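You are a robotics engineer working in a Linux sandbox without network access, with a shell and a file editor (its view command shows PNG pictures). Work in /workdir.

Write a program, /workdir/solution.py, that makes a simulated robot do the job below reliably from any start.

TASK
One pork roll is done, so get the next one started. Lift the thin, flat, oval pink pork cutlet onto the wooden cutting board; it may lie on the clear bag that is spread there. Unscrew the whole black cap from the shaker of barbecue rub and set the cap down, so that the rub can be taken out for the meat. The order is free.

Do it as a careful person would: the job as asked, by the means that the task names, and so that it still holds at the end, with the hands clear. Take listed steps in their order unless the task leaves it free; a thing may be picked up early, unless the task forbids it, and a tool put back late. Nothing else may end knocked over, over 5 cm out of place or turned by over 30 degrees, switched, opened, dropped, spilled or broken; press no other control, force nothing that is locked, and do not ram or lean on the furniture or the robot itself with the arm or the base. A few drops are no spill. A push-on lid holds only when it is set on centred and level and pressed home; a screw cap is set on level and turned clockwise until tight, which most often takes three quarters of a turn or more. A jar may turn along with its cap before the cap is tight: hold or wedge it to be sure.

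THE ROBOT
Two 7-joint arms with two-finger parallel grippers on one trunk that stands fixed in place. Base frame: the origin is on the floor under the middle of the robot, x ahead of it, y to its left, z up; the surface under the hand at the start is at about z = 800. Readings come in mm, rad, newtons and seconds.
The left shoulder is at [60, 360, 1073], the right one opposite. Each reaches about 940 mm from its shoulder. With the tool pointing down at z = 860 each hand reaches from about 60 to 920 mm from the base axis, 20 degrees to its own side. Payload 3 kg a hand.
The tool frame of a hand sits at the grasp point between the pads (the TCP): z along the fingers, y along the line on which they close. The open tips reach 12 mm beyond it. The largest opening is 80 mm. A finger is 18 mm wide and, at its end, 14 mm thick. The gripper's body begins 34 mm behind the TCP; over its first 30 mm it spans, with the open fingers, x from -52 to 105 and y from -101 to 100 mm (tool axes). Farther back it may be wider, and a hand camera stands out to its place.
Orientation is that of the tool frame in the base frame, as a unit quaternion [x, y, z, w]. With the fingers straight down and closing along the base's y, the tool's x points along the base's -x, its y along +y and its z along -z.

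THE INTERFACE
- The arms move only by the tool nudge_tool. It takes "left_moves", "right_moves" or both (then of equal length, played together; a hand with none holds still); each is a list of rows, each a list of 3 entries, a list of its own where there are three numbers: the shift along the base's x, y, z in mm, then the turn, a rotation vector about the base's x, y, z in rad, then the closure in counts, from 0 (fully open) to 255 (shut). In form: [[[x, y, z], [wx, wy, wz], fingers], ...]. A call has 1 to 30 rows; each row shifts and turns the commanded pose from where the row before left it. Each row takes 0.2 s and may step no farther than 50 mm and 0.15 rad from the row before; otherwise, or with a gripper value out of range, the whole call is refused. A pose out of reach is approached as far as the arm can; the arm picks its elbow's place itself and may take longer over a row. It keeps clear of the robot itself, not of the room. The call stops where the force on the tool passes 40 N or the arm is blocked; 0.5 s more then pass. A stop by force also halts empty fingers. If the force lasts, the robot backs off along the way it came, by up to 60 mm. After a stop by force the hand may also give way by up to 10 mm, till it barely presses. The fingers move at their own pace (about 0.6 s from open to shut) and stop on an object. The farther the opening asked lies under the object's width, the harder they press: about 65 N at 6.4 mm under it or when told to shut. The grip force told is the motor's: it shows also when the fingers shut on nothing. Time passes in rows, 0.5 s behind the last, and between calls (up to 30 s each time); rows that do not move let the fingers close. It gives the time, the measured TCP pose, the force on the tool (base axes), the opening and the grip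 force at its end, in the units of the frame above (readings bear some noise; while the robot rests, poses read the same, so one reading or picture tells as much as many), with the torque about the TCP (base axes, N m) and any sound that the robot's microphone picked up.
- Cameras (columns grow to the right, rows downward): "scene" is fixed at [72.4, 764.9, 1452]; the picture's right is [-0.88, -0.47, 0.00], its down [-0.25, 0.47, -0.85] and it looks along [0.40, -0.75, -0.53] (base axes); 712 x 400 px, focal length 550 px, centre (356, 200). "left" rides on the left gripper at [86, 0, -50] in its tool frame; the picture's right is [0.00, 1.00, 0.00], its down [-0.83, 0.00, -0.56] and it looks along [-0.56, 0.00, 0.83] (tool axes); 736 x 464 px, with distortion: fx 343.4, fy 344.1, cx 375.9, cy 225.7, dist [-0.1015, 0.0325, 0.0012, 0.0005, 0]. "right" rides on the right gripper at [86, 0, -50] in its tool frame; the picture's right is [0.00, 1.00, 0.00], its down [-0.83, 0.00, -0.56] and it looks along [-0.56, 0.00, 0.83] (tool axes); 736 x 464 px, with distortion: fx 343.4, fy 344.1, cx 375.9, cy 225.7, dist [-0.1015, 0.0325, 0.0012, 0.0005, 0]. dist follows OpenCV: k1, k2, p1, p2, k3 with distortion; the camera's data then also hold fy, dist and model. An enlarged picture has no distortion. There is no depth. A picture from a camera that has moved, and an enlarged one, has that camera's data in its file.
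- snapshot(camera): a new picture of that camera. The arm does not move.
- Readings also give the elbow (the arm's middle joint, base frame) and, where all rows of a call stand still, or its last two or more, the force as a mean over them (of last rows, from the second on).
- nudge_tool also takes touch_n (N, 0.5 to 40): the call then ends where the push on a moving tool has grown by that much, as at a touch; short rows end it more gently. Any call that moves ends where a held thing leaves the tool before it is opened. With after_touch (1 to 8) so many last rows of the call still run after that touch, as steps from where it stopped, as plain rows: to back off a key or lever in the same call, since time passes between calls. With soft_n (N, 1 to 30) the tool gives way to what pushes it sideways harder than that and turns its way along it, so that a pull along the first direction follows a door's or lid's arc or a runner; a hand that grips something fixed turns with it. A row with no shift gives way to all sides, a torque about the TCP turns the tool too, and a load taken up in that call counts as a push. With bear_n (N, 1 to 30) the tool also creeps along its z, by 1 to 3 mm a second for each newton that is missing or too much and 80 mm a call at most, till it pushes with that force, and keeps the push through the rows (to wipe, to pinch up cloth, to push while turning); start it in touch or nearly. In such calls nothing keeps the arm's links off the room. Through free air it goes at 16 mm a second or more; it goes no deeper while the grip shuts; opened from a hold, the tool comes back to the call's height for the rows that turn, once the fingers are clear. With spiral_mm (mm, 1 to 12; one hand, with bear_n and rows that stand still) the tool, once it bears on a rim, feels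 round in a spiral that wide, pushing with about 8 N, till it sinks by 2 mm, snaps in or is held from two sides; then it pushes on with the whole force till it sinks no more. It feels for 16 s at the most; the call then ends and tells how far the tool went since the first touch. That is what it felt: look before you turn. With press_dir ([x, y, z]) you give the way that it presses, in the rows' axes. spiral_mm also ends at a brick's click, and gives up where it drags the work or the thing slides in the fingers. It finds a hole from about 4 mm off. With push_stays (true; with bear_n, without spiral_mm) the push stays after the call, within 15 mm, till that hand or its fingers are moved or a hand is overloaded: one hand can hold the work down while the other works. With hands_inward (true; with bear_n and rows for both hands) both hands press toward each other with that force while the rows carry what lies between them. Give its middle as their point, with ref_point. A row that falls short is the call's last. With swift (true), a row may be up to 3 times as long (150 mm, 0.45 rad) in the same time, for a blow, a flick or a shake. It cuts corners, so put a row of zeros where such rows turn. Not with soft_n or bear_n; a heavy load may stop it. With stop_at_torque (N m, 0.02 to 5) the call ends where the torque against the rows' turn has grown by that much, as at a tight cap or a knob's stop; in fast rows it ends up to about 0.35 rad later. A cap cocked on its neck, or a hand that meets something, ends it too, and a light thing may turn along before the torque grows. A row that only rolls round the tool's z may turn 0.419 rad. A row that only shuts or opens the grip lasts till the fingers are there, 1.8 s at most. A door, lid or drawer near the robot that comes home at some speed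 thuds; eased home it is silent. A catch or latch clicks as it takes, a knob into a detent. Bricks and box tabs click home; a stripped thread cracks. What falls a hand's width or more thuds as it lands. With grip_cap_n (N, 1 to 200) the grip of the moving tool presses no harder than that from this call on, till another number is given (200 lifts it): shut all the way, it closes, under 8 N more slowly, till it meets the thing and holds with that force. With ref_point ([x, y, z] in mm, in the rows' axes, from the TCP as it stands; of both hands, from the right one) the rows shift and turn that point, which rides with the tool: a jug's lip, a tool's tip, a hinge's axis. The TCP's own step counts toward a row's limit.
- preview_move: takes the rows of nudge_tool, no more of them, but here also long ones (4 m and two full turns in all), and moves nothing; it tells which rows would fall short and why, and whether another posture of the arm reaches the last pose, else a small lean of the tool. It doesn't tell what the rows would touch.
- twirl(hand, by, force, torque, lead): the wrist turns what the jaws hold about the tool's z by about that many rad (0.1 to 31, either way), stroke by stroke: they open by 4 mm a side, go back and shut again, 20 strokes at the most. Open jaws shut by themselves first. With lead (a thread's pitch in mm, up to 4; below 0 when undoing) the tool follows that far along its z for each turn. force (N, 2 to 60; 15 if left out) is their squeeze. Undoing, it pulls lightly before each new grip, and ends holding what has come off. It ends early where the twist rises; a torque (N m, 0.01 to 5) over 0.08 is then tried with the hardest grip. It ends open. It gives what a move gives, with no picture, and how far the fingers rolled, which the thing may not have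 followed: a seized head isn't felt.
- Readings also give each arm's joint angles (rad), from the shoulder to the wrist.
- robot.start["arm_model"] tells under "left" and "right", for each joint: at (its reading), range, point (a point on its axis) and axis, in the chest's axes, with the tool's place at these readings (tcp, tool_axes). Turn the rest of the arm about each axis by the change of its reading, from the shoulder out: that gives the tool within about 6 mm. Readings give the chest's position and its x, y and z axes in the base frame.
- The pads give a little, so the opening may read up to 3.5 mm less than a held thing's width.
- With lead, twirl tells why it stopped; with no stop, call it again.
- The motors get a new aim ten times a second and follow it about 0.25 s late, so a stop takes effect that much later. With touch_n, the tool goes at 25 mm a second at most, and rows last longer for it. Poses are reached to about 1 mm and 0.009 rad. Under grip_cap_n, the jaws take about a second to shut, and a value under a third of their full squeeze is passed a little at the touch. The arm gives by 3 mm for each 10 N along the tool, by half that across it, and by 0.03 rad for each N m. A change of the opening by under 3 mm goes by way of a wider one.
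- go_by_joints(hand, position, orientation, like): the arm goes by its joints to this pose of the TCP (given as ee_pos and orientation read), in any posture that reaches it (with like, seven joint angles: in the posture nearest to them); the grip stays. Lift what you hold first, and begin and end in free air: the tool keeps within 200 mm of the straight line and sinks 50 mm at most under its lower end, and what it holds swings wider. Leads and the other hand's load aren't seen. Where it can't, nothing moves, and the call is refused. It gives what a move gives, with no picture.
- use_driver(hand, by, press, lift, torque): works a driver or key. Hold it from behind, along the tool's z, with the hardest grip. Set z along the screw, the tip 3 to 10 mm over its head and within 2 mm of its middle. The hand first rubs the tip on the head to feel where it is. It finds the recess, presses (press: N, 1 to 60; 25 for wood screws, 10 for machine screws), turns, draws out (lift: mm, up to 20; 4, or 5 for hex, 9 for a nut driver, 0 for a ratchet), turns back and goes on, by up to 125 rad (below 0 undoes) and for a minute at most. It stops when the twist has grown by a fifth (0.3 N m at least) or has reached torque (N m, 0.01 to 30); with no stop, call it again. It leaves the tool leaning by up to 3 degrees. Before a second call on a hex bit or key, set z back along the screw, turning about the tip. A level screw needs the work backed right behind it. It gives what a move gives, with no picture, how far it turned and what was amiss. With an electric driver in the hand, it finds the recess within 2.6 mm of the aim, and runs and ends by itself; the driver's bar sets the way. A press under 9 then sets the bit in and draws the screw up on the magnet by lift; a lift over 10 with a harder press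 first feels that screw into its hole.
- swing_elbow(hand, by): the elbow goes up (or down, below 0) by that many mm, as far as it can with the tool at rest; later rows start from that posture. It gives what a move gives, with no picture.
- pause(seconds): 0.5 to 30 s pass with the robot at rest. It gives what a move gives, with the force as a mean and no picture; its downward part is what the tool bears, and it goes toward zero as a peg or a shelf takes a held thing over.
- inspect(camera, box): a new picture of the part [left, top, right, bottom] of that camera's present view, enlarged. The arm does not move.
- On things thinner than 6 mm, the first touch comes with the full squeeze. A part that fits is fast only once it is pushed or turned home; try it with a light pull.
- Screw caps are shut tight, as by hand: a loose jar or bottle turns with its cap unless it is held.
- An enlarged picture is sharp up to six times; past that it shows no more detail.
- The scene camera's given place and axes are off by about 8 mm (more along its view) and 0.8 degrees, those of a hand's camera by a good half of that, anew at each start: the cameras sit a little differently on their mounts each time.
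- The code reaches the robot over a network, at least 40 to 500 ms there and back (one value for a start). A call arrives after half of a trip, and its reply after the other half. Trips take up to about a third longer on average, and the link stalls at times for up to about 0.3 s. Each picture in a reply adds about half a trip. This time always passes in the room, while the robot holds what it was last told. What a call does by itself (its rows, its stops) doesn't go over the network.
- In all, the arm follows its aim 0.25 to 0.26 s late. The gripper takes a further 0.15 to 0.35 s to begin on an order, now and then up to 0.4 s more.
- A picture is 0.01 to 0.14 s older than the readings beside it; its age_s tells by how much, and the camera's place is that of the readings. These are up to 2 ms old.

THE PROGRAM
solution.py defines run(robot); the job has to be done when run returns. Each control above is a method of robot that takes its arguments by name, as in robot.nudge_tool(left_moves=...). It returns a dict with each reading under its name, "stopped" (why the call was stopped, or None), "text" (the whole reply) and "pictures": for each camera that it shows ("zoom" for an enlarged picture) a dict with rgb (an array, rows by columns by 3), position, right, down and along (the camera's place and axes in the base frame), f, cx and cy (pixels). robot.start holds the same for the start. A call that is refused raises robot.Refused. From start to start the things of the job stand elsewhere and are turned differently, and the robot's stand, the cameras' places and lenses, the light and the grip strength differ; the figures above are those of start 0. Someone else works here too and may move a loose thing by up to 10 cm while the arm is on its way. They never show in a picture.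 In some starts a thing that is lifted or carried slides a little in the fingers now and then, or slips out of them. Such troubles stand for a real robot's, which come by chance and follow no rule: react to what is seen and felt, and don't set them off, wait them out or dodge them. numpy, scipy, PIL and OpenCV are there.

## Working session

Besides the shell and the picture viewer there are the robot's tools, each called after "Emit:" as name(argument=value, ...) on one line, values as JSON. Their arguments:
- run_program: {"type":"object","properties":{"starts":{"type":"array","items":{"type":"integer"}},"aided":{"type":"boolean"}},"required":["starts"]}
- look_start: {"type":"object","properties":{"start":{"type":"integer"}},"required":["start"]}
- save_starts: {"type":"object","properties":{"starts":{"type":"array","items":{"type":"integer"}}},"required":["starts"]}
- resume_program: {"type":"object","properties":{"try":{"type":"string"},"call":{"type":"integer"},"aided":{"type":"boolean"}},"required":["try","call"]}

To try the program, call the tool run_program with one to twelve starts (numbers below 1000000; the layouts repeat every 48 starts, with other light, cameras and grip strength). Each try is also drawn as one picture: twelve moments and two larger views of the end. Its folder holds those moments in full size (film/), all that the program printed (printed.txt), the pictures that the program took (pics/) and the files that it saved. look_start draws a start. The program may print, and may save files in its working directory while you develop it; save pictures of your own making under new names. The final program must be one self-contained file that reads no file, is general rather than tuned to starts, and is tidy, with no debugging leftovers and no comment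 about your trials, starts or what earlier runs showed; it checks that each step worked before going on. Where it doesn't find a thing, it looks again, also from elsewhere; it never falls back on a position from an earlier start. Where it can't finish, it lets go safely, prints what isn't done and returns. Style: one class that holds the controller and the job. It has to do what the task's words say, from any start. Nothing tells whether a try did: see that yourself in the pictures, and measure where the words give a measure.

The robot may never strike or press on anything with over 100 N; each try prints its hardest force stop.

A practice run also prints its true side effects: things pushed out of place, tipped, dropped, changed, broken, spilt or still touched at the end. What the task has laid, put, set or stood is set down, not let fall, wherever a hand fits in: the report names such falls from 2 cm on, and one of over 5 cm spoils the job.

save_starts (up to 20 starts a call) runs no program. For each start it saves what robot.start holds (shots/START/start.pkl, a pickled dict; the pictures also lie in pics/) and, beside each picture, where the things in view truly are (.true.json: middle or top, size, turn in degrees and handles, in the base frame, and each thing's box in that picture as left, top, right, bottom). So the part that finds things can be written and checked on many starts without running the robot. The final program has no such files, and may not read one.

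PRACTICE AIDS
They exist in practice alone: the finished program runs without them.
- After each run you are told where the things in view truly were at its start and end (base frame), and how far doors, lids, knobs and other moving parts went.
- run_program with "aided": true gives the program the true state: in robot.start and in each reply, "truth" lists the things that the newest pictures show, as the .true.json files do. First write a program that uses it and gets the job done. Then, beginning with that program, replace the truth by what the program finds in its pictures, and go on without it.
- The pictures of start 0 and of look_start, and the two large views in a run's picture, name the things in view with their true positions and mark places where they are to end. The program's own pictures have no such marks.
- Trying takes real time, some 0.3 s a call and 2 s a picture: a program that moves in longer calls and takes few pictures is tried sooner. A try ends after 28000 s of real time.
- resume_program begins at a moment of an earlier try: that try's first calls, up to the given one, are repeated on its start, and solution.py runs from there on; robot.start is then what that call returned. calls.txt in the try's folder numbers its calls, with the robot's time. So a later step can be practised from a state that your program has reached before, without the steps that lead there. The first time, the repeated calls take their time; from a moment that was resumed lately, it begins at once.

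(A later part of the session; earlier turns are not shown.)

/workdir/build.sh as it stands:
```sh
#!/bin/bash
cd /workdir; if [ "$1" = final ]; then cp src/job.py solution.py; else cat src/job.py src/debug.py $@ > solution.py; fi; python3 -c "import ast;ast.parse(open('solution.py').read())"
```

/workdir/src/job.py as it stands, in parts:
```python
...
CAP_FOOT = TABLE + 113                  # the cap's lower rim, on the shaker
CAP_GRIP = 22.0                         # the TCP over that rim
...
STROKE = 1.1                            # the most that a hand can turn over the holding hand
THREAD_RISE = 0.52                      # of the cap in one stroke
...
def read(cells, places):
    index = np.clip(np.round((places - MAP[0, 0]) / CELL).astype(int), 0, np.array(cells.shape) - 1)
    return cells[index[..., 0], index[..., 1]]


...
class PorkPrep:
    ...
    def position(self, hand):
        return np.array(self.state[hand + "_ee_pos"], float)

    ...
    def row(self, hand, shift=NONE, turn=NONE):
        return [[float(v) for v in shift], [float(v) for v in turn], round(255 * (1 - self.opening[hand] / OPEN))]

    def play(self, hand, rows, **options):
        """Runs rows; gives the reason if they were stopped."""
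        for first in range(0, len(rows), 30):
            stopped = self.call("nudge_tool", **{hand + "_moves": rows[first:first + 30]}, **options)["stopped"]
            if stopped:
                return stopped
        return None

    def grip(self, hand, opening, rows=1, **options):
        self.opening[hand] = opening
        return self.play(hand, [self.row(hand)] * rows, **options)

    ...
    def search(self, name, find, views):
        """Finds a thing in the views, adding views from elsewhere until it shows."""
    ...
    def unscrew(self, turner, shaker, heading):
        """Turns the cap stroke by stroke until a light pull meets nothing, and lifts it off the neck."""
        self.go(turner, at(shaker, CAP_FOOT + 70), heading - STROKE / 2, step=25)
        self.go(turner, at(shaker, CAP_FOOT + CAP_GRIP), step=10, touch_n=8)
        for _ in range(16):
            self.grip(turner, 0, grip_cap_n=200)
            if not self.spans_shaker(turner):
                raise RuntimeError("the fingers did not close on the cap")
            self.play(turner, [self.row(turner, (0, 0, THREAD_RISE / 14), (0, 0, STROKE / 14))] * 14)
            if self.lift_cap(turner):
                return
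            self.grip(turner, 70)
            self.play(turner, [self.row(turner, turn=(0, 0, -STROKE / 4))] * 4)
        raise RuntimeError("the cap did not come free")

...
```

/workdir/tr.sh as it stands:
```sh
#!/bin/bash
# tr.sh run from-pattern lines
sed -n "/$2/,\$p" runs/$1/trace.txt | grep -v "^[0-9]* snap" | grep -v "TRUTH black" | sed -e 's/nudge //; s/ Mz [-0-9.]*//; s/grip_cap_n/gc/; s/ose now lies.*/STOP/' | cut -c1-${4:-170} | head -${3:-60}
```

Emit:
run_program(starts=[48,64,66,68,69,71,73,76,77,78,79,53], aided=true)

```text
start 48: the program ran to its end; ended at 193 s after 112 calls; force stops 0; side effects: none; picture: runs/019_start48/film.png
truly, at the start (base frame, mm): pounded pork cutlet middle [399.0, 104.0, 804.0]; cutting board top [840.0, 187.0, 820.0], turned -90.0 degrees; barbecue rub shaker middle [361.0, -56.0, 865.0], turned -94.0 degrees; sauce flip lid middle [659.0, -180.0, 991.0], turned to -0.0 degrees (shut 0.0, open 150.0); barbecue sauce bottle middle [660.0, -180.0, 893.0], turned -90.0 degrees; steel sauce bowl middle [690.0, -285.0, 826.0], turned -90.0 degrees; pastry brush middle [575.0, -260.0, 806.0], turned -90.0 degrees; button middle [505.0, -130.0, 817.0], slid to -0.0 (shut 0.0, open 2.0); slab of sliced bacon middle [604.0, 374.0, 826.0]; probe thermometer middle [505.0, -215.0, 808.0], turned -90.0 degrees; bacon wrapper middle [596.0, 398.0, 818.0]; shaker flap middle [358.0, -62.0, 947.0], turned to 62.0 degrees (shut 0.0, open 130.0); black sifter cap middle [361.0, -56.0, 925.0], turned -94.0 degrees; clear zip bag middle [716.0, 187.0, 820.0]; ham slice middle [737.0, -437.0, 803.0]; bacon-wrapped pork roll middle [630.0, -492.0, 826.0]
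truly, at the end (base frame, mm): pounded pork cutlet middle [672.0, 226.0, 824.0]; cutting board top [840.0, 187.0, 820.0], turned -90.0 degrees; barbecue rub shaker middle [361.0, -56.0, 865.0], turned -95.0 degrees; tongs middle [518.0, -486.0, 815.0], turned -90.0 degrees
truly, parts that move: sauce flip lid turns from 0 (shut) to 150 (open) degrees: -0 at the start, -0 to -0 on the way, -0 at the end; button slides from 0 (shut) to 2 (open) mm: -0 at the start, -0 to -0 on the way, -0 at the end; shaker flap turns from 0 (shut) to 130 (open) degrees: 62 at the start, 61.9 to 62 on the way, 61.9 at the end
Done: laying the cutlet on the board.
Done: taking the cap off.

start 64: the program ran to its end; ended at 192 s after 112 calls; force stops 0; side effects: none; picture: runs/019_start64/film.png
truly, at the start (base frame, mm): pounded pork cutlet middle [399.0, 304.0, 804.0]; cutting board top [840.0, 387.0, 820.0], turned -90.0 degrees; barbecue rub shaker middle [354.0, -32.0, 865.0], turned 115.0 degrees; sauce flip lid middle [659.0, 20.0, 991.0], turned to -0.0 degrees (shut 0.0, open 150.0); barbecue sauce bottle middle [660.0, 20.0, 893.0], turned -90.0 degrees; steel sauce bowl middle [690.0, -85.0, 826.0], turned -90.0 degrees; pastry brush middle [575.0, -60.0, 806.0], turned -90.0 degrees; shaker flap middle [353.0, -25.0, 947.0], turned to 62.0 degrees (shut 0.0, open 130.0); button middle [505.0, 70.0, 817.0], slid to -0.0 (shut 0.0, open 2.0); probe thermometer middle [505.0, -15.0, 808.0], turned -90.0 degrees; black sifter cap middle [354.0, -32.0, 925.0], turned 115.0 degrees; ham slice middle [737.0, -237.0, 803.0]; bacon-wrapped pork roll middle [630.0, -292.0, 826.0]; slab of sliced bacon middle [604.0, 574.0, 826.0]; tongs middle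 [518.0, -286.0, 815.0], turned -90.0 degrees; bacon wrapper middle [596.0, 598.0, 818.0]
truly, at the end (base frame, mm): pounded pork cutlet middle [679.0, 347.0, 824.0]; cutting board top [840.0, 387.0, 820.0], turned -90.0 degrees; barbecue rub shaker middle [353.0, -32.0, 865.0], turned 115.0 degrees; smoker lid middle [599.0, -711.0, 872.0], turned to -0.0 degrees (shut 0.0, open 102.0); slab of sliced bacon middle [604.0, 574.0, 826.0]
truly, parts that move: sauce flip lid turns from 0 (shut) to 150 (open) degrees: -0 at the start, -0 to -0 on the way, -0 at the end; shaker flap turns from 0 (shut) to 130 (open) degrees: 62 at the start, 61.9 to 62 on the way, 61.9 at the end; button slides from 0 (shut) to 2 (open) mm: -0 at the start, -0 to -0 on the way, -0 at the end; smoker lid turns from 0 (shut) to 102 (open) degrees: -0 at the start, -0 to -0 on the way, -0 at the end
Done: laying the cutlet on the board.
Done: taking the cap off.

start 66: the program ran to its end; ended at 243 s after 115 calls; force stops 0; side effects: none; picture: runs/019_start66/film.png
truly, at the start (base frame, mm): pounded pork cutlet middle [499.0, 204.0, 804.0]; cutting board top [940.0, 287.0, 820.0], turned -90.0 degrees; barbecue rub shaker middle [397.0, 73.0, 865.0], turned -45.0 degrees; sauce flip lid middle [759.0, -80.0, 991.0], turned to -0.0 degrees (shut 0.0, open 150.0); barbecue sauce bottle middle [760.0, -80.0, 893.0], turned -90.0 degrees; slab of sliced bacon middle [704.0, 474.0, 826.0]; bacon wrapper middle [696.0, 498.0, 818.0]; shaker flap middle [400.0, 67.0, 947.0], turned to 62.0 degrees (shut 0.0, open 130.0); button middle [605.0, -30.0, 817.0], slid to -0.0 (shut 0.0, open 2.0); probe thermometer middle [605.0, -115.0, 808.0], turned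 -90.0 degrees; black sifter cap middle [397.0, 73.0, 925.0], turned -45.0 degrees; pastry brush middle [675.0, -160.0, 806.0], turned -90.0 degrees; steel sauce bowl middle [790.0, -185.0, 826.0], turned -90.0 degrees; clear zip bag middle [817.0, 287.0, 820.0]; tongs middle [618.0, -386.0, 815.0], turned -90.0 degrees; bacon-wrapped pork roll middle [730.0, -392.0, 826.0]
truly, at the end (base frame, mm): pounded pork cutlet middle [784.0, 317.0, 824.0]; cutting board top [940.0, 287.0, 820.0], turned -90.0 degrees; barbecue rub shaker middle [397.0, 74.0, 865.0], turned -46.0 degrees
truly, parts that move: sauce flip lid turns from 0 (shut) to 150 (open) degrees: -0 at the start, -0 to -0 on the way, -0 at the end; shaker flap turns from 0 (shut) to 130 (open) degrees: 62 at the start, 61.8 to 62 on the way, 61.8 at the end; button slides from 0 (shut) to 2 (open) mm: -0 at the start, -0 to -0 on the way, -0 at the end
Done: laying the cutlet on the board.
Done: taking the cap off.

start 68: the program ran to its end; ended at 217 s after 112 calls; force stops 0; side effects: none; picture: runs/019_start68/film.png
truly, at the start (base frame, mm): pounded pork cutlet middle [399.0, 304.0, 804.0]; cutting board top [840.0, 387.0, 820.0], turned -90.0 degrees; barbecue rub shaker middle [313.0, -59.0, 865.0], turned 177.0 degrees; sauce flip lid middle [659.0, 20.0, 991.0], turned to -0.0 degrees (shut 0.0, open 150.0); barbecue sauce bottle middle [660.0, 20.0, 893.0], turned -90.0 degrees; steel sauce bowl middle [690.0, -85.0, 826.0], turned -90.0 degrees; clear zip bag middle [716.0, 387.0, 820.0]; pastry brush middle [575.0, -60.0, 806.0], turned -90.0 degrees; slab of sliced bacon middle [604.0, 574.0, 826.0]; bacon wrapper middle [596.0, 598.0, 818.0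]; probe thermometer middle [505.0, -15.0, 808.0], turned -90.0 degrees; button middle [505.0, 70.0, 817.0], slid to -0.0 (shut 0.0, open 2.0); shaker flap middle [307.0, -57.0, 947.0], turned to 62.0 degrees (shut 0.0, open 130.0); ham slice middle [737.0, -237.0, 803.0]; black sifter cap middle [313.0, -59.0, 925.0], turned 177.0 degrees; bacon-wrapped pork roll middle [630.0, -292.0, 826.0]
truly, at the end (base frame, mm): pounded pork cutlet middle [677.0, 362.0, 824.0]; cutting board top [840.0, 387.0, 820.0], turned -90.0 degrees; barbecue rub shaker middle [312.0, -58.0, 865.0], turned 175.0 degrees; smoker lid middle [599.0, -711.0, 872.0], turned to -0.0 degrees (shut 0.0, open 102.0); slab of sliced bacon middle [604.0, 574.0, 826.0]
truly, parts that move: sauce flip lid turns from 0 (shut) to 150 (open) degrees: -0 at the start, -0 to -0 on the way, -0 at the end; button slides from 0 (shut) to 2 (open) mm: -0 at the start, -0 to -0 on the way, -0 at the end; shaker flap turns from 0 (shut) to 130 (open) degrees: 62 at the start, 61.8 to 62 on the way, 61.8 at the end; smoker lid turns from 0 (shut) to 102 (open) degrees: -0 at the start, -0 to -0 on the way, -0 at the end
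Done: laying the cutlet on the board.
Done: taking the cap off.

start 69: the program ran to its end; ended at 197 s after 119 calls; force stops 0; side effects: none; picture: runs/019_start69/film.png
truly, at the start (base frame, mm): pounded pork cutlet middle [399.0, 204.0, 804.0]; cutting board top [840.0, 287.0, 820.0], turned -90.0 degrees; barbecue rub shaker middle [326.0, -58.0, 865.0], turned 68.0 degrees; sauce flip lid middle [659.0, -80.0, 991.0], turned to -0.0 degrees (shut 0.0, open 150.0); barbecue sauce bottle middle [660.0, -80.0, 893.0], turned -90.0 degrees; shaker flap middle [330.0, -53.0, 947.0], turned to 62.0 degrees (shut 0.0, open 130.0); black sifter cap middle [326.0, -58.0, 925.0], turned 68.0 degrees; button middle [505.0, -30.0, 817.0], slid to -0.0 (shut 0.0, open 2.0); slab of sliced bacon middle [604.0, 474.0, 826.0]; probe thermometer middle [505.0, -115.0, 808.0], turned -90.0 degrees; pastry brush middle [575.0, -160.0, 806.0], turned -90.0 degrees; bacon wrapper middle [596.0, 498.0, 818.0]; steel sauce bowl middle [690.0, -185.0, 826.0], turned -90.0 degrees; clear zip bag middle [716.0, 287.0, 820.0]; tongs middle [518.0, -386.0, 815.0], turned -90.0 degrees; bacon-wrapped pork roll middle [630.0, -392.0, 826.0]
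truly, at the end (base frame, mm): pounded pork cutlet middle [677.0, 322.0, 824.0]; cutting board top [840.0, 287.0, 820.0], turned -90.0 degrees; barbecue rub shaker middle [325.0, -58.0, 865.0], turned 68.0 degrees; slab of sliced bacon middle [604.0, 474.0, 826.0]; tongs middle [518.0, -386.0, 815.0], turned -90.0 degrees; bacon wrapper middle [596.0, 498.0, 818.0]
truly, parts that move: sauce flip lid turns from 0 (shut) to 150 (open) degrees: -0 at the start, -0 to -0 on the way, -0 at the end; shaker flap turns from 0 (shut) to 130 (open) degrees: 62 at the start, 61.9 to 62 on the way, 61.9 at the end; button slides from 0 (shut) to 2 (open) mm: -0 at the start, -0 to -0 on the way, -0 at the end
Done: laying the cutlet on the board.
Done: taking the cap off.

start 71: the program ran to its end; ended at 223 s after 113 calls; force stops 0; side effects: none; picture: runs/019_start71/film.png
truly, at the start (base frame, mm): pounded pork cutlet middle [449.0, 54.0, 804.0]; cutting board top [890.0, 137.0, 820.0], turned -90.0 degrees; barbecue rub shaker middle [276.0, -90.0, 865.0], turned 115.0 degrees; sauce flip lid middle [709.0, -230.0, 991.0], turned to -0.0 degrees (shut 0.0, open 150.0); barbecue sauce bottle middle [710.0, -230.0, 893.0], turned -90.0 degrees; button middle [555.0, -180.0, 817.0], slid to -0.0 (shut 0.0, open 2.0); probe thermometer middle [555.0, -265.0, 808.0], turned -90.0 degrees; pastry brush middle [625.0, -310.0, 806.0], turned -90.0 degrees; slab of sliced bacon middle [654.0, 324.0, 826.0]; steel sauce bowl middle [740.0, -335.0, 826.0], turned -90.0 degrees; bacon wrapper middle [646.0, 348.0, 818.0]; shaker flap middle [275.0, -83.0, 947.0], turned to 62.0 degrees (shut 0.0, open 130.0); clear zip bag middle [767.0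, 137.0, 820.0]; black sifter cap middle [276.0, -90.0, 925.0], turned 115.0 degrees; bamboo cutting board middle [890.0, 137.0, 810.0], turned -92.0 degrees
truly, at the end (base frame, mm): pounded pork cutlet middle [733.0, 169.0, 824.0]; cutting board top [890.0, 137.0, 820.0], turned -90.0 degrees; barbecue rub shaker middle [274.0, -94.0, 865.0], turned 122.0 degrees; tongs middle [568.0, -536.0, 815.0], turned -90.0 degrees
truly, parts that move: sauce flip lid turns from 0 (shut) to 150 (open) degrees: -0 at the start, -0 to -0 on the way, -0 at the end; button slides from 0 (shut) to 2 (open) mm: -0 at the start, -0 to -0 on the way, -0 at the end; shaker flap turns from 0 (shut) to 130 (open) degrees: 62 at the start, 61.8 to 62 on the way, 61.8 at the end
Done: laying the cutlet on the board.
Done: taking the cap off.

start 73: the program ran to its end; ended at 192 s after 113 calls; force stops 0; side effects: none; picture: runs/019_start73/film.png
truly, at the start (base frame, mm): pounded pork cutlet middle [449.0, -46.0, 804.0]; cutting board top [890.0, 37.0, 820.0], turned -90.0 degrees; barbecue rub shaker middle [311.0, -192.0, 865.0], turned -114.0 degrees; sauce flip lid middle [709.0, -330.0, 991.0], turned to -0.0 degrees (shut 0.0, open 150.0); barbecue sauce bottle middle [710.0, -330.0, 893.0], turned -90.0 degrees; slab of sliced bacon middle [654.0, 224.0, 826.0]; pastry brush middle [625.0, -410.0, 806.0], turned -90.0 degrees; probe thermometer middle [555.0, -365.0, 808.0], turned -90.0 degrees; bacon wrapper middle [646.0, 248.0, 818.0]; button middle [555.0, -280.0, 817.0], slid to -0.0 (shut 0.0, open 2.0); tongs middle [568.0, -636.0, 815.0], turned -90.0 degrees; shaker flap middle [307.0, -197.0, 947.0], turned to 62.0 degrees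 (shut 0.0, open 130.0); steel sauce bowl middle [740.0, -435.0, 826.0], turned -90.0 degrees; black sifter cap middle [311.0, -192.0, 925.0], turned -114.0 degrees; clear zip bag middle [766.0, 37.0, 820.0]; bacon-wrapped pork roll middle [680.0, -642.0, 826.0]
truly, at the end (base frame, mm): pounded pork cutlet middle [736.0, 64.0, 824.0]; cutting board top [890.0, 37.0, 820.0], turned -90.0 degrees; barbecue rub shaker middle [311.0, -193.0, 865.0], turned -114.0 degrees; shaker flap middle [417.0, -381.0, 834.0], turned to 61.9 degrees (shut 0.0, open 130.0); sauce flip lid middle [709.0, -330.0, 991.0], turned to -0.0 degrees (shut 0.0, open 150.0); black sifter cap middle [422.0, -385.0, 811.0], turned 169.0 degrees
truly, parts that move: sauce flip lid turns from 0 (shut) to 150 (open) degrees: -0 at the start, -0 to -0 on the way, -0 at the end; button slides from 0 (shut) to 2 (open) mm: -0 at the start, -0 to -0 on the way, -0 at the end; shaker flap turns from 0 (shut) to 130 (open) degrees: 62 at the start, 61.9 to 62 on the way, 61.9 at the end; kettle lid vent turns from 0 (shut) to 45 (open) degrees: 45 at the start, 45 to 45 on the way, 45 at the end
Done: laying the cutlet on the board.
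Done: taking the cap off.

start 76: the program ran to its end; ended at 230 s after 113 calls; force stops 0; side effects: none; picture: runs/019_start76/film.png
truly, at the start (base frame, mm): pounded pork cutlet middle [499.0, 204.0, 804.0]; cutting board top [940.0, 287.0, 820.0], turned -90.0 degrees; barbecue rub shaker middle [528.0, 20.0, 865.0], turned 6.0 degrees; shaker flap middle [535.0, 19.0, 947.0], turned to 62.0 degrees (shut 0.0, open 130.0); black sifter cap middle [528.0, 20.0, 925.0], turned 6.0 degrees; button middle [605.0, -30.0, 817.0], slid to -0.0 (shut 0.0, open 2.0); probe thermometer middle [605.0, -115.0, 808.0], turned -90.0 degrees; sauce flip lid middle [759.0, -80.0, 991.0], turned to -0.0 degrees (shut 0.0, open 150.0); slab of sliced bacon middle [704.0, 474.0, 826.0]; bacon wrapper middle [696.0, 498.0, 818.0]; barbecue sauce bottle middle [760.0, -80.0, 893.0], turned -90.0 degrees; pastry brush middle [675.0, -160.0, 806.0], turned -90.0 degrees
truly, at the end (base frame, mm): pounded pork cutlet middle [775.0, 318.0, 824.0]; cutting board top [940.0, 287.0, 820.0], turned -90.0 degrees; barbecue rub shaker middle [528.0, 21.0, 865.0], turned 6.0 degrees
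truly, parts that move: shaker flap turns from 0 (shut) to 130 (open) degrees: 62 at the start, 61.8 to 62 on the way, 61.8 at the end; button slides from 0 (shut) to 2 (open) mm: -0 at the start, -0 to -0 on the way, -0 at the end; sauce flip lid turns from 0 (shut) to 150 (open) degrees: -0 at the start, -0 to -0 on the way, -0 at the end
Done: laying the cutlet on the board.
Done: taking the cap off.

start 77: the program ran to its end; ended at 199 s after 114 calls; force stops 0; side effects: none; picture: runs/019_start77/film.png
truly, at the start (base frame, mm): pounded pork cutlet middle [499.0, 404.0, 804.0]; cutting board top [940.0, 487.0, 820.0], turned -90.0 degrees; barbecue rub shaker middle [355.0, 89.0, 865.0], turned 14.0 degrees; sauce flip lid middle [759.0, 120.0, 991.0], turned to -0.0 degrees (shut 0.0, open 150.0); black sifter cap middle [355.0, 89.0, 925.0], turned 14.0 degrees; pastry brush middle [675.0, 40.0, 806.0], turned -90.0 degrees; barbecue sauce bottle middle [760.0, 120.0, 893.0], turned -90.0 degrees; tongs middle [618.0, -186.0, 815.0], turned -90.0 degrees; probe thermometer middle [605.0, 85.0, 808.0], turned -90.0 degrees; button middle [605.0, 170.0, 817.0], slid to -0.0 (shut 0.0, open 2.0); steel sauce bowl middle [790.0, 15.0, 826.0], turned -90.0 degrees; bacon-wrapped pork roll middle [730.0, -192.0, 826.0]; ham slice middle [837.0, -137.0, 803.0]; white prep tray middle [835.0, -190.0, 808.0], turned -90.0 degrees
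truly, at the end (base frame, mm): pounded pork cutlet middle [784.0, 402.0, 824.0]; cutting board top [940.0, 487.0, 820.0], turned -90.0 degrees; barbecue rub shaker middle [357.0, 87.0, 865.0], turned 14.0 degrees
truly, parts that move: sauce flip lid turns from 0 (shut) to 150 (open) degrees: -0 at the start, -0 to -0 on the way, -0 at the end; button slides from 0 (shut) to 2 (open) mm: -0 at the start, -0 to -0 on the way, -0 at the end; shaker flap turns from 0 (shut) to 130 (open) degrees: 62 at the start, 61.9 to 62 on the way, 61.9 at the end
Done: laying the cutlet on the board.
Done: taking the cap off.

start 78: the program ran to its end; ended at 216 s after 112 calls; force stops 0; side effects: none; picture: runs/019_start78/film.png
truly, at the start (base frame, mm): pounded pork cutlet middle [449.0, 254.0, 804.0]; cutting board top [890.0, 337.0, 820.0], turned -90.0 degrees; barbecue rub shaker middle [301.0, 41.0, 865.0], turned -49.0 degrees; sauce flip lid middle [709.0, -30.0, 991.0], turned to -0.0 degrees (shut 0.0, open 150.0); barbecue sauce bottle middle [710.0, -30.0, 893.0], turned -90.0 degrees; button middle [555.0, 20.0, 817.0], slid to -0.0 (shut 0.0, open 2.0); probe thermometer middle [555.0, -65.0, 808.0], turned -90.0 degrees; shaker flap middle [304.0, 35.0, 947.0], turned to 62.0 degrees (shut 0.0, open 130.0); black sifter cap middle [301.0, 41.0, 925.0], turned -49.0 degrees; pastry brush middle [625.0, -110.0, 806.0], turned -90.0 degrees; steel sauce bowl middle [740.0, -135.0, 826.0], turned -90.0 degrees; slab of sliced bacon middle [654.0, 524.0, 826.0]; tongs middle [568.0, -336.0, 815.0], turned -90.0 degrees; bacon wrapper middle [646.0, 548.0, 818.0]; bacon-wrapped pork roll middle [680.0, -342.0, 826.0]; clear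 zip bag middle [767.0, 337.0, 820.0]
truly, at the end (base frame, mm): pounded pork cutlet middle [724.0, 357.0, 824.0]; cutting board top [890.0, 337.0, 820.0], turned -90.0 degrees; barbecue rub shaker middle [301.0, 41.0, 865.0], turned -50.0 degrees
truly, parts that move: sauce flip lid turns from 0 (shut) to 150 (open) degrees: -0 at the start, -0 to -0 on the way, -0 at the end; button slides from 0 (shut) to 2 (open) mm: -0 at the start, -0 to -0 on the way, -0 at the end; shaker flap turns from 0 (shut) to 130 (open) degrees: 62 at the start, 61.8 to 62 on the way, 61.8 at the end; mustard flip lid turns from 0 (shut) to 150 (open) degrees: -0 at the start, -0 to -0 on the way, -0 at the end
Done: laying the cutlet on the board.
Done: taking the cap off.

start 79: the program ran to its end; ended at 221 s after 116 calls; force stops 0; side effects: none; picture: runs/019_start79/film.png
truly, at the start (base frame, mm): pounded pork cutlet middle [499.0, 204.0, 804.0]; cutting board top [940.0, 287.0, 820.0], turned -90.0 degrees; barbecue rub shaker middle [373.0, -70.0, 865.0], turned -16.0 degrees; sauce flip lid middle [759.0, -80.0, 991.0], turned to -0.0 degrees (shut 0.0, open 150.0); black sifter cap middle [373.0, -70.0, 925.0], turned -16.0 degrees; barbecue sauce bottle middle [760.0, -80.0, 893.0], turned -90.0 degrees; button middle [605.0, -30.0, 817.0], slid to -0.0 (shut 0.0, open 2.0); probe thermometer middle [605.0, -115.0, 808.0], turned -90.0 degrees; slab of sliced bacon middle [704.0, 474.0, 826.0]; pastry brush middle [675.0, -160.0, 806.0], turned -90.0 degrees; bacon wrapper middle [696.0, 498.0, 818.0]; steel sauce bowl middle [790.0, -185.0, 826.0], turned -90.0 degrees; clear zip bag middle [816.0, 287.0, 820.0]; tongs middle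 [618.0, -386.0, 815.0], turned -90.0 degrees; bacon-wrapped pork roll middle [730.0, -392.0, 826.0]
truly, at the end (base frame, mm): pounded pork cutlet middle [777.0, 312.0, 824.0]; cutting board top [940.0, 287.0, 820.0], turned -90.0 degrees; barbecue rub shaker middle [372.0, -70.0, 865.0], turned -13.0 degrees
truly, parts that move: sauce flip lid turns from 0 (shut) to 150 (open) degrees: -0 at the start, -0 to -0 on the way, -0 at the end; button slides from 0 (shut) to 2 (open) mm: -0 at the start, -0 to -0 on the way, -0 at the end; shaker flap turns from 0 (shut) to 130 (open) degrees: 62 at the start, 61.8 to 62 on the way, 61.8 at the end
Done: laying the cutlet on the board.
Done: taking the cap off.

start 53: the program ran to its end; ended at 203 s after 115 calls; force stops 0; side effects: none; picture: runs/019_start53/film.png
truly, at the start (base frame, mm): pounded pork cutlet middle [399.0, 204.0, 804.0]; cutting board top [840.0, 287.0, 820.0], turned -90.0 degrees; barbecue rub shaker middle [350.0, -11.0, 865.0], turned -25.0 degrees; shaker flap middle [355.0, -16.0, 947.0], turned to 62.0 degrees (shut 0.0, open 130.0); black sifter cap middle [350.0, -11.0, 925.0], turned -25.0 degrees; sauce flip lid middle [659.0, -80.0, 991.0], turned to -0.0 degrees (shut 0.0, open 150.0); button middle [505.0, -30.0, 817.0], slid to -0.0 (shut 0.0, open 2.0); probe thermometer middle [505.0, -115.0, 808.0], turned -90.0 degrees; barbecue sauce bottle middle [660.0, -80.0, 893.0], turned -90.0 degrees; slab of sliced bacon middle [604.0, 474.0, 826.0]; bacon wrapper middle [596.0, 498.0, 818.0]; clear zip bag middle [716.0, 287.0, 820.0]; pastry brush middle [575.0, -160.0, 806.0], turned -90.0 degrees; steel sauce bowl middle [690.0, -185.0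, 826.0], turned -90.0 degrees
truly, at the end (base frame, mm): pounded pork cutlet middle [686.0, 321.0, 824.0]; cutting board top [840.0, 287.0, 820.0], turned -90.0 degrees; barbecue rub shaker middle [349.0, -10.0, 865.0], turned -25.0 degrees; tongs middle [518.0, -386.0, 815.0], turned -90.0 degrees; slab of sliced bacon middle [604.0, 474.0, 826.0]; bacon wrapper middle [596.0, 498.0, 818.0]
truly, parts that move: shaker flap turns from 0 (shut) to 130 (open) degrees: 62 at the start, 61.9 to 62 on the way, 61.9 at the end; sauce flip lid turns from 0 (shut) to 150 (open) degrees: -0 at the start, -0 to -0 on the way, -0 at the end; button slides from 0 (shut) to 2 (open) mm: -0 at the start, -0 to -0 on the way, -0 at the end; mustard flip lid turns from 0 (shut) to 150 (open) degrees: -0 at the start, -0 to -0 on the way, -0 at the end
Done: laying the cutlet on the board.
Done: taking the cap off.
```

```bash
cd /workdir && cat > summ.py <<'EOF'
import sys,glob,re,numpy as np
for d in sorted(glob.glob('runs/'+sys.argv[1]+'_*')):
    T=open(d+'/trace.txt').read(); L=T.split('\n')
    pauses=[min(float(a),float(b)) for a,b in re.findall(r'pause \[.*?, .*?, (.*?)\] \[.*?, .*?, (.*?)\]',T)]
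    other=[max(float(a),float(b)) for a,b in re.findall(r'pause \[.*?, .*?, (.*?)\] \[.*?, .*?, (.*?)\]',T)]
    U=T[T.find('> unscrew'):T.rfind('< unscrew')]
    F=np.array([[float(x) for x in m] for m in re.findall(r'F \[(.*?), (.*?), (.*?)\]',U)]) if U else np.zeros((1,3))
    tilt=[int(x) for x in re.findall(r'TRUTH barbecue rub.*\] \S+ (\d+)',T)]
    cap=re.findall(r'TRUTH black sifter.*-> (\[.*?\]) \S+ (\S+)',T)
    mg=min(float(x) for x in re.findall(r' mg (\S+)',T))
    stops={re.sub(r'[-\d.]+','#',m)[:50] for m in re.findall(r' mg \S+ (?:\{.*?\})? *(\S.*)',T) if not m.startswith('{')}
    print(d[5:],'pinches',T.count('> pinch'),'w',pauses,other,'holds',T.count('> hold_shaker'),'strokes',U.count("'grip_cap_n': 200"),'Flat',np.hypot(F[:,0],F[:,1]).max().round(),'Fz',F[:,2].min(),F[:,2].max(),'tilt',max(tilt,default=0),'cap',cap[-1:] ,'mg',mg,[s for s in stops if 'touch' not in s])
EOF
python3 summ.py 019; ./tr.sh 019_start71 "> unscrew" 70 150 | cut -c1-130
```

```text
019_start48 pinches 1 w [-0.96] [-0.01] holds 1 strokes 5 Flat 3.0 Fz -6.39 3.1 tilt 0 cap [('[410.0, -239.0, 811.0]', '1')] mg 0.22 ['stopped in row # (left hand): the force on the too', 'stopped in row # (right hand): the force on the to']
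019_start53 pinches 1 w [-1.14] [-0.15] holds 1 strokes 5 Flat 5.0 Fz -5.99 4.4 tilt 0 cap [('[391.0, -167.0, 812.0]', '1')] mg 0.22 ['stopped in row # (left hand): the force on the too', 'stopped in row # (right hand): the force on the to']
019_start64 pinches 1 w [-1.03] [-0.08] holds 1 strokes 5 Flat 2.0 Fz -6.36 5.2 tilt 0 cap [('[387.0, -158.0, 811.0]', '0')] mg 0.11 ['stopped in row # (left hand): the force on the too', 'stopped in row # (right hand): the force on the to']
019_start66 pinches 1 w [-0.93] [0.1] holds 1 strokes 5 Flat 4.0 Fz -4.77 3.5 tilt 0 cap [('[437.0, -80.0, 811.0]', '1')] mg 0.42 ['stopped in row # (left hand): the force on the too', 'stopped in row # (right hand): the force on the to']
019_start68 pinches 1 w [-0.96] [-0.02] holds 1 strokes 5 Flat 6.0 Fz -7.1 7.5 tilt 0 cap [('[353.0, -214.0, 811.0]', '0')] mg 0.09 ['stopped in row # (left hand): the force on the too', 'stopped in row # (right hand): the force on the to']
019_start69 pinches 1 w [-0.97] [0.04] holds 1 strokes 5 Flat 3.0 Fz -7.14 3.2 tilt 0 cap [('[375.0, -215.0, 811.0]', '0')] mg 0.13 ['stopped in row # (left hand): the force on the too', 'stopped in row # (right hand): the force on the to']
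019_start71 pinches 1 w [-0.95] [-0.02] holds 1 strokes 5 Flat 8.0 Fz -5.98 7.6 tilt 0 cap [('[390.0, -204.0, 811.0]', '1')] mg 0.17 ['stopped in row # (left hand): the force on the too', 'stopped in row # (right hand): the force on the to']
019_start73 pinches 1 w [-1.05] [-0.02] holds 1 strokes 5 Flat 4.0 Fz -7.34 5.8 tilt 0 cap [('[423.0, -385.0, 811.0]', '0')] mg 0.05 ['stopped in row # (left hand): the force on the too', 'stopped in row # (right hand): the force on the to']
019_start76 pinches 1 w [-0.99] [0.13] holds 1 strokes 5 Flat 2.0 Fz -5.72 3.2 tilt 0 cap [('[485.0, -134.0, 811.0]', '0')] mg 0.51 ['stopped in row # (left hand): the force on the too', 'stopped in row # (right hand): the force on the to']
019_start77 pinches 1 w [-0.95] [0.1] holds 1 strokes 5 Flat 5.0 Fz -5.69 3.5 tilt 0 cap [('[399.0, -71.0, 812.0]', '1')] mg 0.35 ['stopped in row # (left hand): the force on the too', 'stopped in row # (right hand): the force on the to']
019_start78 pinches 1 w [-0.94] [0.0] holds 1 strokes 5 Flat 7.0 Fz -7.01 9.9 tilt 0 cap [('[350.0, -128.0, 811.0]', '0')] mg 0.2 ['stopped in row # (left hand): the force on the too', 'stopped in row # (right hand): the force on the to']
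019_start79 pinches 1 w [-1.08] [-0.06] holds 1 strokes 5 Flat 3.0 Fz -5.28 6.2 tilt 0 cap [('[416.0, -250.0, 811.0]', '0')] mg 0.24 ['stopped in row # (left hand): the force on the too', 'stopped in row # (right hand): the force on the to']
> unscrew
60 120.1 right [277.4, -90.1, 982.7] [15.6 -0.5] w 80.0 g 0.0 F [0.0, 0.4, 0.2] mg 0.23   
61 122.8 right [278.2, -89.7, 935.9] [15.8 -0.5] w 80.0 g 0.0 F [0.2, 0.2, -0.5] mg 0.18 {'touch_n': 8}  
62 124.8 right [278.0, -89.8, 936.1] [15.9 -0.5] w 54.5 g 58.6 F [0.46, -0.8, -0.1] mg 0.18 {'gc': 200}  
63 128.4 right [277.2, -89.9, 937.0] [78.6  0. ] w 54.5 g 58.6 F [-4.5, -2.7, 1.4] mg 0.18   
64 130.0 right [277.0, -90.1, 937.0] [78.6  0. ] w 54.5 g 58.9 F [-2.41, -2.24, -1.19] mg 0.18   
65 131.7 right [276.8, -90.5, 938.1] [78.7 -0.1] w 54.5 g 58.7 F [-1.78, -2.02, -4.93] mg 0.17   
66 132.8 right [277.1, -90.6, 937.3] [78.7 -0.3] w 54.5 g 58.9 F [0.1, 3.0, -4.8] mg 0.17   
67 134.7 right [276.7, -90.7, 937.2] [78.7 -0.3] w 69.8 g 0.1 F [-0.66, -0.27, 0.13] mg 0.18   
68 136.3 right [277.1, -91.4, 937.3] [15.5 -0.5] w 69.8 g 0.0 F [-1.2, -0.1, 0.4] mg 0.18   
69 138.3 right [277.1, -91.5, 937.6] [15.9 -0.3] w 55.1 g 58.2 F [0.01, -0.35, 0.12] mg 0.18 {'gc': 200}  
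70 141.9 right [276.7, -90.8, 938.3] [78.8 -0.5] w 55.1 g 58.9 F [-1.7, 4.3, -0.2] mg 0.17   
71 143.6 right [276.2, -91.2, 938.2] [78.8 -0.6] w 55.1 g 58.9 F [-2.0, 2.18, -2.76] mg 0.17   
72 145.2 right [275.9, -91.0, 938.7] [78.7 -0.3] w 55.1 g 58.8 F [-2.24, 0.37, -4.4] mg 0.17   
73 146.3 right [275.8, -90.7, 938.0] [78.6 -0.4] w 55.1 g 58.6 F [-1.5, 3.0, -1.2] mg 0.17   
74 147.7 right [276.2, -91.1, 939.4] [78.6 -0.3] w 70.0 g 0.1 F [-1.09, 0.2, -1.01] mg 0.17   
75 149.3 right [276.4, -91.0, 939.5] [15.3 -0.3] w 70.0 g 0.1 F [-0.2, -0.2, 0.2] mg 0.18   
76 151.2 right [276.4, -91.4, 939.7] [15.7 -0.3] w 55.1 g 58.7 F [0.66, -2.11, 0.61] mg 0.18 {'gc': 200}  
77 154.9 right [276.2, -90.3, 940.3] [78.7 -0. ] w 55.1 g 59.3 F [-2.6, -0.6, 4.0] mg 0.18   
78 156.6 right [275.8, -90.4, 940.5] [78.6 -0.1] w 55.1 g 59.3 F [-1.73, -0.54, -1.97] mg 0.18   
79 158.2 right [275.4, -90.5, 941.7] [78.6  0. ] w 55.1 g 59.3 F [-1.04, -0.57, -5.98] mg 0.18   
80 159.3 right [275.3, -90.3, 941.0] [78.6 -0.1] w 55.1 g 59.5 F [-0.9, -0.7, -3.1] mg 0.18   
81 160.8 right [275.8, -90.5, 941.2] [78.6 -0.1] w 70.0 g 0.0 F [-0.33, -0.05, -1.17] mg 0.18   
82 162.4 right [275.8, -90.8, 940.7] [15.4 -0.3] w 70.0 g 0.1 F [-0.7, -0.3, -0.1] mg 0.18   
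83 164.3 right [275.7, -91.4, 940.6] [15.6 -0.3] w 55.4 g 59.1 F [0.96, -2.15, 0.55] mg 0.18 {'gc': 200}  
84 168.0 right [275.3, -90.5, 941.1] [78.8 -0.1] w 55.4 g 59.1 F [-0.7, -0.3, 0.0] mg 0.18   
85 169.7 right [275.5, -90.5, 942.1] [78.7 -0.2] w 55.4 g 58.7 F [-1.29, -1.33, -3.93] mg 0.18   
86 170.8 right [275.4, -90.5, 941.5] [78.7 -0.2] w 55.4 g 59.4 F [-5.2, -5.7, 7.6] mg 0.17   
87 172.2 right [275.2, -90.4, 941.8] [78.8 -0.2] w 70.2 g 0.0 F [-0.45, -0.42, -0.09] mg 0.17   
88 173.9 right [275.5, -91.7, 941.0] [15.4 -0.2] w 70.2 g 0.1 F [0.4, 0.4, 0.4] mg 0.18   
89 175.8 right [275.6, -92.0, 941.3] [15.6 -0.2] w 55.3 g 58.6 F [0.85, -1.2, 0.22] mg 0.18 {'gc': 200}  
90 179.4 right [275.0, -91.0, 941.6] [78.8  0. ] w 55.3 g 58.6 F [-0.6, -1.5, 4.1] mg 0.17   
91 181.1 right [274.8, -90.9, 942.5] [78.6  0. ] w 55.3 g 59.2 F [-0.06, -0.39, -0.18] mg 0.17   
92 182.7 right [274.5, -90.6, 944.3] [78.6  0. ] w 55.3 g 59.4 F [1.04, -1.63, -0.59] mg 0.18   
93 184.4 right [275.5, -91.1, 946.8] [78.6  0. ] w 55.3 g 59.0 F [-1.25, -0.75, -0.11] mg 0.18   
94 186.0 right [275.0, -91.3, 948.7] [78.6  0. ] w 55.3 g 58.8 F [-1.12, -0.11, -0.06] mg 0.18   
95 187.7 right [275.1, -91.5, 953.3] [78.6  0. ] w 55.3 g 59.2 F [-0.09, -0.19, 0.13] mg 0.18   
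96 189.4 right [275.1, -91.6, 958.9] [78.6  0. ] w 55.3 g 59.1 F [-0.22, -0.09, -0.13] mg 0.19   
97 191.0 right [273.9, -92.1, 969.0] [78.6  0. ] w 55.3 g 58.9 F [-0.07, -0.05, -0.27] mg 0.2   
< unscrew None
> set_cap_down
98 192.0 right [274.0, -92.4, 989.0] [78.6 -0.2] w 55.3 g 59.7 F [0.6, 1.2, -0.1] mg 0.22   
99 194.3 right [392.1, -202.9, 988.1] [-252.4   -0.1] w 55.3 g 59.4 F [1.3, -0.1, 0.1] mg 0.29   
100 196.3 right [390.5, -202.8, 846.3] [-252.5   -0.1] w 55.3 g 59.2 F [-1.1, 0.5, -0.2] mg 0.2   
101 201.0 right [390.1, -202.5, 825.1] [-252.5   -0.1] w 55.3 g 59.1 F [0.0, 0.1, 0.1] mg 0.21 {'touch_n': 3} stopped in row 19 (r
102 202.4 right [390.1, -202.5, 825.0] [-252.5   -0.1] w 79.9 g 0.0 F [-0.06, -0.19, 0.06] mg 0.21   
103 204.5 right [391.2, -203.8, 1051.2] [-252.5   -0.1] w 79.9 g 0.0 F [-0.6, 0.0, -0.9] mg 0.38   
   find_loose_cap -> [392.0, -208.0]
< set_cap_down True
105 208.1 right [277.1, -89.4, 1048.1] [47.5 -0.1] w 79.9 g 0.2 F [1.1, -0.4, -0.7] mg 0.33   
   is_open -> True
107 211.7 right [399.7, -520.3, 1221.8] [0.1 0.3] w 79.9 g 0.0 F [-0.1, -0.2, -0.2] mg 0.8   
> release_shaker
108 213.0 left [279.8, -87.7, 856.6] [47.6 83. ] w 52.6 g 8.2 F [-0.01, -0.04, 0.12] mg 0.76 {'gc': 8}  
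109 214.8 left [279.8, -87.7, 856.6] [47.6 83. ] w 57.7 g 0.1 F [-0.24, -0.15, 0.05] mg 0.76   
110 216.1 left [279.8, -87.7, 856.6] [47.6 83. ] w 80.1 g 0.0 F [0.13, -0.07, -0.02] mg 0.76   
111 217.7 left [309.9, -53.7, 864.0] [47.6 83. ] w 80.1 g 0.0 F [-0.7, -0.3, 0.0] mg 0.76   
112 220.0 left [357.2, -3.7, 1050.6] [47.6 82.9] w 80.1 g 0.2 F [-0.7, -1.1, 0.2] mg 0.71   
113 223.0 go_by left [399.7, 520.7, 1220.6] [0.1 0. ] w 80.1 g 0.0 F [-0.9, 0.3, -0.1] mg 0.79   
< release_shaker None
```

```bash
cd /workdir && grep -h TRUTH runs/01[4589]_*/trace.txt | sed 's/\[.*//' | sort | uniq -c; grep TRUTH runs/01[4589]_*/trace.txt | grep -v "cutlet\|sifter cap\|rub shaker" | cut -c1-170 | head -30; for d in runs/01[589]_*; do sed -n '/^> carry/,/^< carry/p' $d/trace.txt | python3 -c "
import sys,re
o=[];c=None
for l in sys.stdin:
    m=re.search(r'TRUTH pounded.*?\[(.*?)\] -> \[(.*?)\]',l)
    if m and c is None: a=[float(x) for x in m[1].split(',')]; c=[float(x) for x in m[2].split(',')]; print(round(c[2]-a[2]),end=' ')
"; done
```

```text
     55    TRUTH barbecue rub shaker 
    329    TRUTH black sifter cap 
     16    TRUTH clear zip bag 
     44    TRUTH pickle slice 
    179    TRUTH pounded pork cutlet 
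     11    TRUTH shaker flap 
runs/014_start5/trace.txt:   TRUTH pickle slice [946.0, 301.0, 845.0] -> [949.0, 301.0, 837.0] 88.0 0 None
runs/014_start5/trace.txt:   TRUTH pickle slice [949.0, 301.0, 837.0] -> [952.0, 338.0, 837.0] -88.0 0 None
runs/014_start5/trace.txt:   TRUTH pickle slice [952.0, 338.0, 837.0] -> [951.0, 302.0, 828.0] -98.0 0 None
runs/014_start5/trace.txt:   TRUTH pickle slice [951.0, 302.0, 828.0] -> [951.0, 339.0, 845.0] 80.0 0 None
runs/014_start5/trace.txt:   TRUTH pickle slice [951.0, 339.0, 845.0] -> [954.0, 338.0, 828.0] 87.0 0 None
runs/014_start5/trace.txt:   TRUTH pickle slice [954.0, 338.0, 828.0] -> [973.0, 299.0, 845.0] -97.0 0 None
runs/014_start5/trace.txt:   TRUTH pickle slice [973.0, 299.0, 845.0] -> [977.0, 335.0, 845.0] 85.0 0 None
runs/014_start5/trace.txt:   TRUTH pickle slice [977.0, 335.0, 845.0] -> [946.0, 301.0, 845.0] -90.0 0 None
runs/014_start5/trace.txt:   TRUTH pickle slice [946.0, 301.0, 845.0] -> [951.0, 302.0, 828.0] -98.0 0 None
runs/014_start5/trace.txt:   TRUTH pickle slice [951.0, 302.0, 828.0] -> [949.0, 301.0, 837.0] 88.0 0 None
runs/014_start5/trace.txt:   TRUTH pickle slice [949.0, 301.0, 837.0] -> [952.0, 338.0, 837.0] -88.0 0 None
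runs/014_start5/trace.txt:   TRUTH pickle slice [952.0, 338.0, 837.0] -> [951.0, 339.0, 845.0] 80.0 0 None
runs/014_start5/trace.txt:   TRUTH pickle slice [951.0, 339.0, 845.0] -> [954.0, 338.0, 828.0] 87.0 0 None
runs/014_start5/trace.txt:   TRUTH pickle slice [954.0, 338.0, 828.0] -> [973.0, 299.0, 845.0] -97.0 0 None
runs/014_start5/trace.txt:   TRUTH pickle slice [973.0, 299.0, 845.0] -> [977.0, 335.0, 845.0] 85.0 0 None
runs/014_start5/trace.txt:   TRUTH pickle slice [977.0, 335.0, 845.0] -> [946.0, 301.0, 845.0] -90.0 0 None
runs/014_start5/trace.txt:   TRUTH pickle slice [946.0, 301.0, 845.0] -> [951.0, 302.0, 828.0] -98.0 0 None
runs/014_start5/trace.txt:   TRUTH pickle slice [951.0, 302.0, 828.0] -> [949.0, 301.0, 837.0] 88.0 0 None
runs/014_start5/trace.txt:   TRUTH pickle slice [949.0, 301.0, 837.0] -> [952.0, 338.0, 837.0] -88.0 0 None
runs/014_start5/trace.txt:   TRUTH pickle slice [952.0, 338.0, 837.0] -> [951.0, 339.0, 845.0] 80.0 0 None
runs/014_start5/trace.txt:   TRUTH pickle slice [951.0, 339.0, 845.0] -> [954.0, 338.0, 828.0] 87.0 0 None
runs/014_start5/trace.txt:   TRUTH pickle slice [954.0, 338.0, 828.0] -> [973.0, 299.0, 845.0] -97.0 0 None
runs/014_start5/trace.txt:   TRUTH pickle slice [973.0, 299.0, 845.0] -> [977.0, 335.0, 845.0] 85.0 0 None
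runs/014_start5/trace.txt:   TRUTH pickle slice [977.0, 335.0, 845.0] -> [946.0, 301.0, 845.0] -90.0 0 None
runs/014_start5/trace.txt:   TRUTH pickle slice [946.0, 301.0, 845.0] -> [951.0, 339.0, 845.0] 80.0 0 None
runs/014_start5/trace.txt:   TRUTH pickle slice [951.0, 339.0, 845.0] -> [949.0, 301.0, 837.0] 88.0 0 None
runs/014_start5/trace.txt:   TRUTH pickle slice [949.0, 301.0, 837.0] -> [952.0, 338.0, 837.0] -88.0 0 None
runs/014_start5/trace.txt:   TRUTH pickle slice [952.0, 338.0, 837.0] -> [951.0, 302.0, 828.0] -98.0 0 None
runs/014_start5/trace.txt:   TRUTH pickle slice [951.0, 302.0, 828.0] -> [954.0, 338.0, 828.0] 87.0 0 None
runs/014_start5/trace.txt:   TRUTH pickle slice [954.0, 338.0, 828.0] -> [973.0, 299.0, 845.0] -97.0 0 None
1 3 2 -1 4 2 1 -1 5 0 1 1 2 2 -1 1 0 2 -2 4 -1 2 1 3 0 0 1 -2 1 6 5 4 4 3 
```

```bash
cd /workdir && python3 - <<'EOF'
s=open('src/job.py').read()
def rep(a,b,n=1):
    global s
    assert s.count(a)==n,(a,s.count(a))
    s=s.replace(a,b)
rep("        for _ in range(16):\n            self.grip(turner, 0, grip_cap_n=200)","        for stroke in range(1, 13):\n            self.grip(turner, 0, grip_cap_n=200)")
rep("            self.play(turner, [self.row(turner, turn=(0, 0, -STROKE / 4))] * 4)\n",
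"""            sink = CAP_FOOT + CAP_GRIP + THREAD_RISE * min(stroke, 5) - self.position(turner)[2]
            self.play(turner, [self.row(turner, (0, 0, sink / 4), (0, 0, -STROKE / 4))] * 4)
""")
open('src/job.py','w').write(s)
EOF
./build.sh
```

```text
(no output)
```

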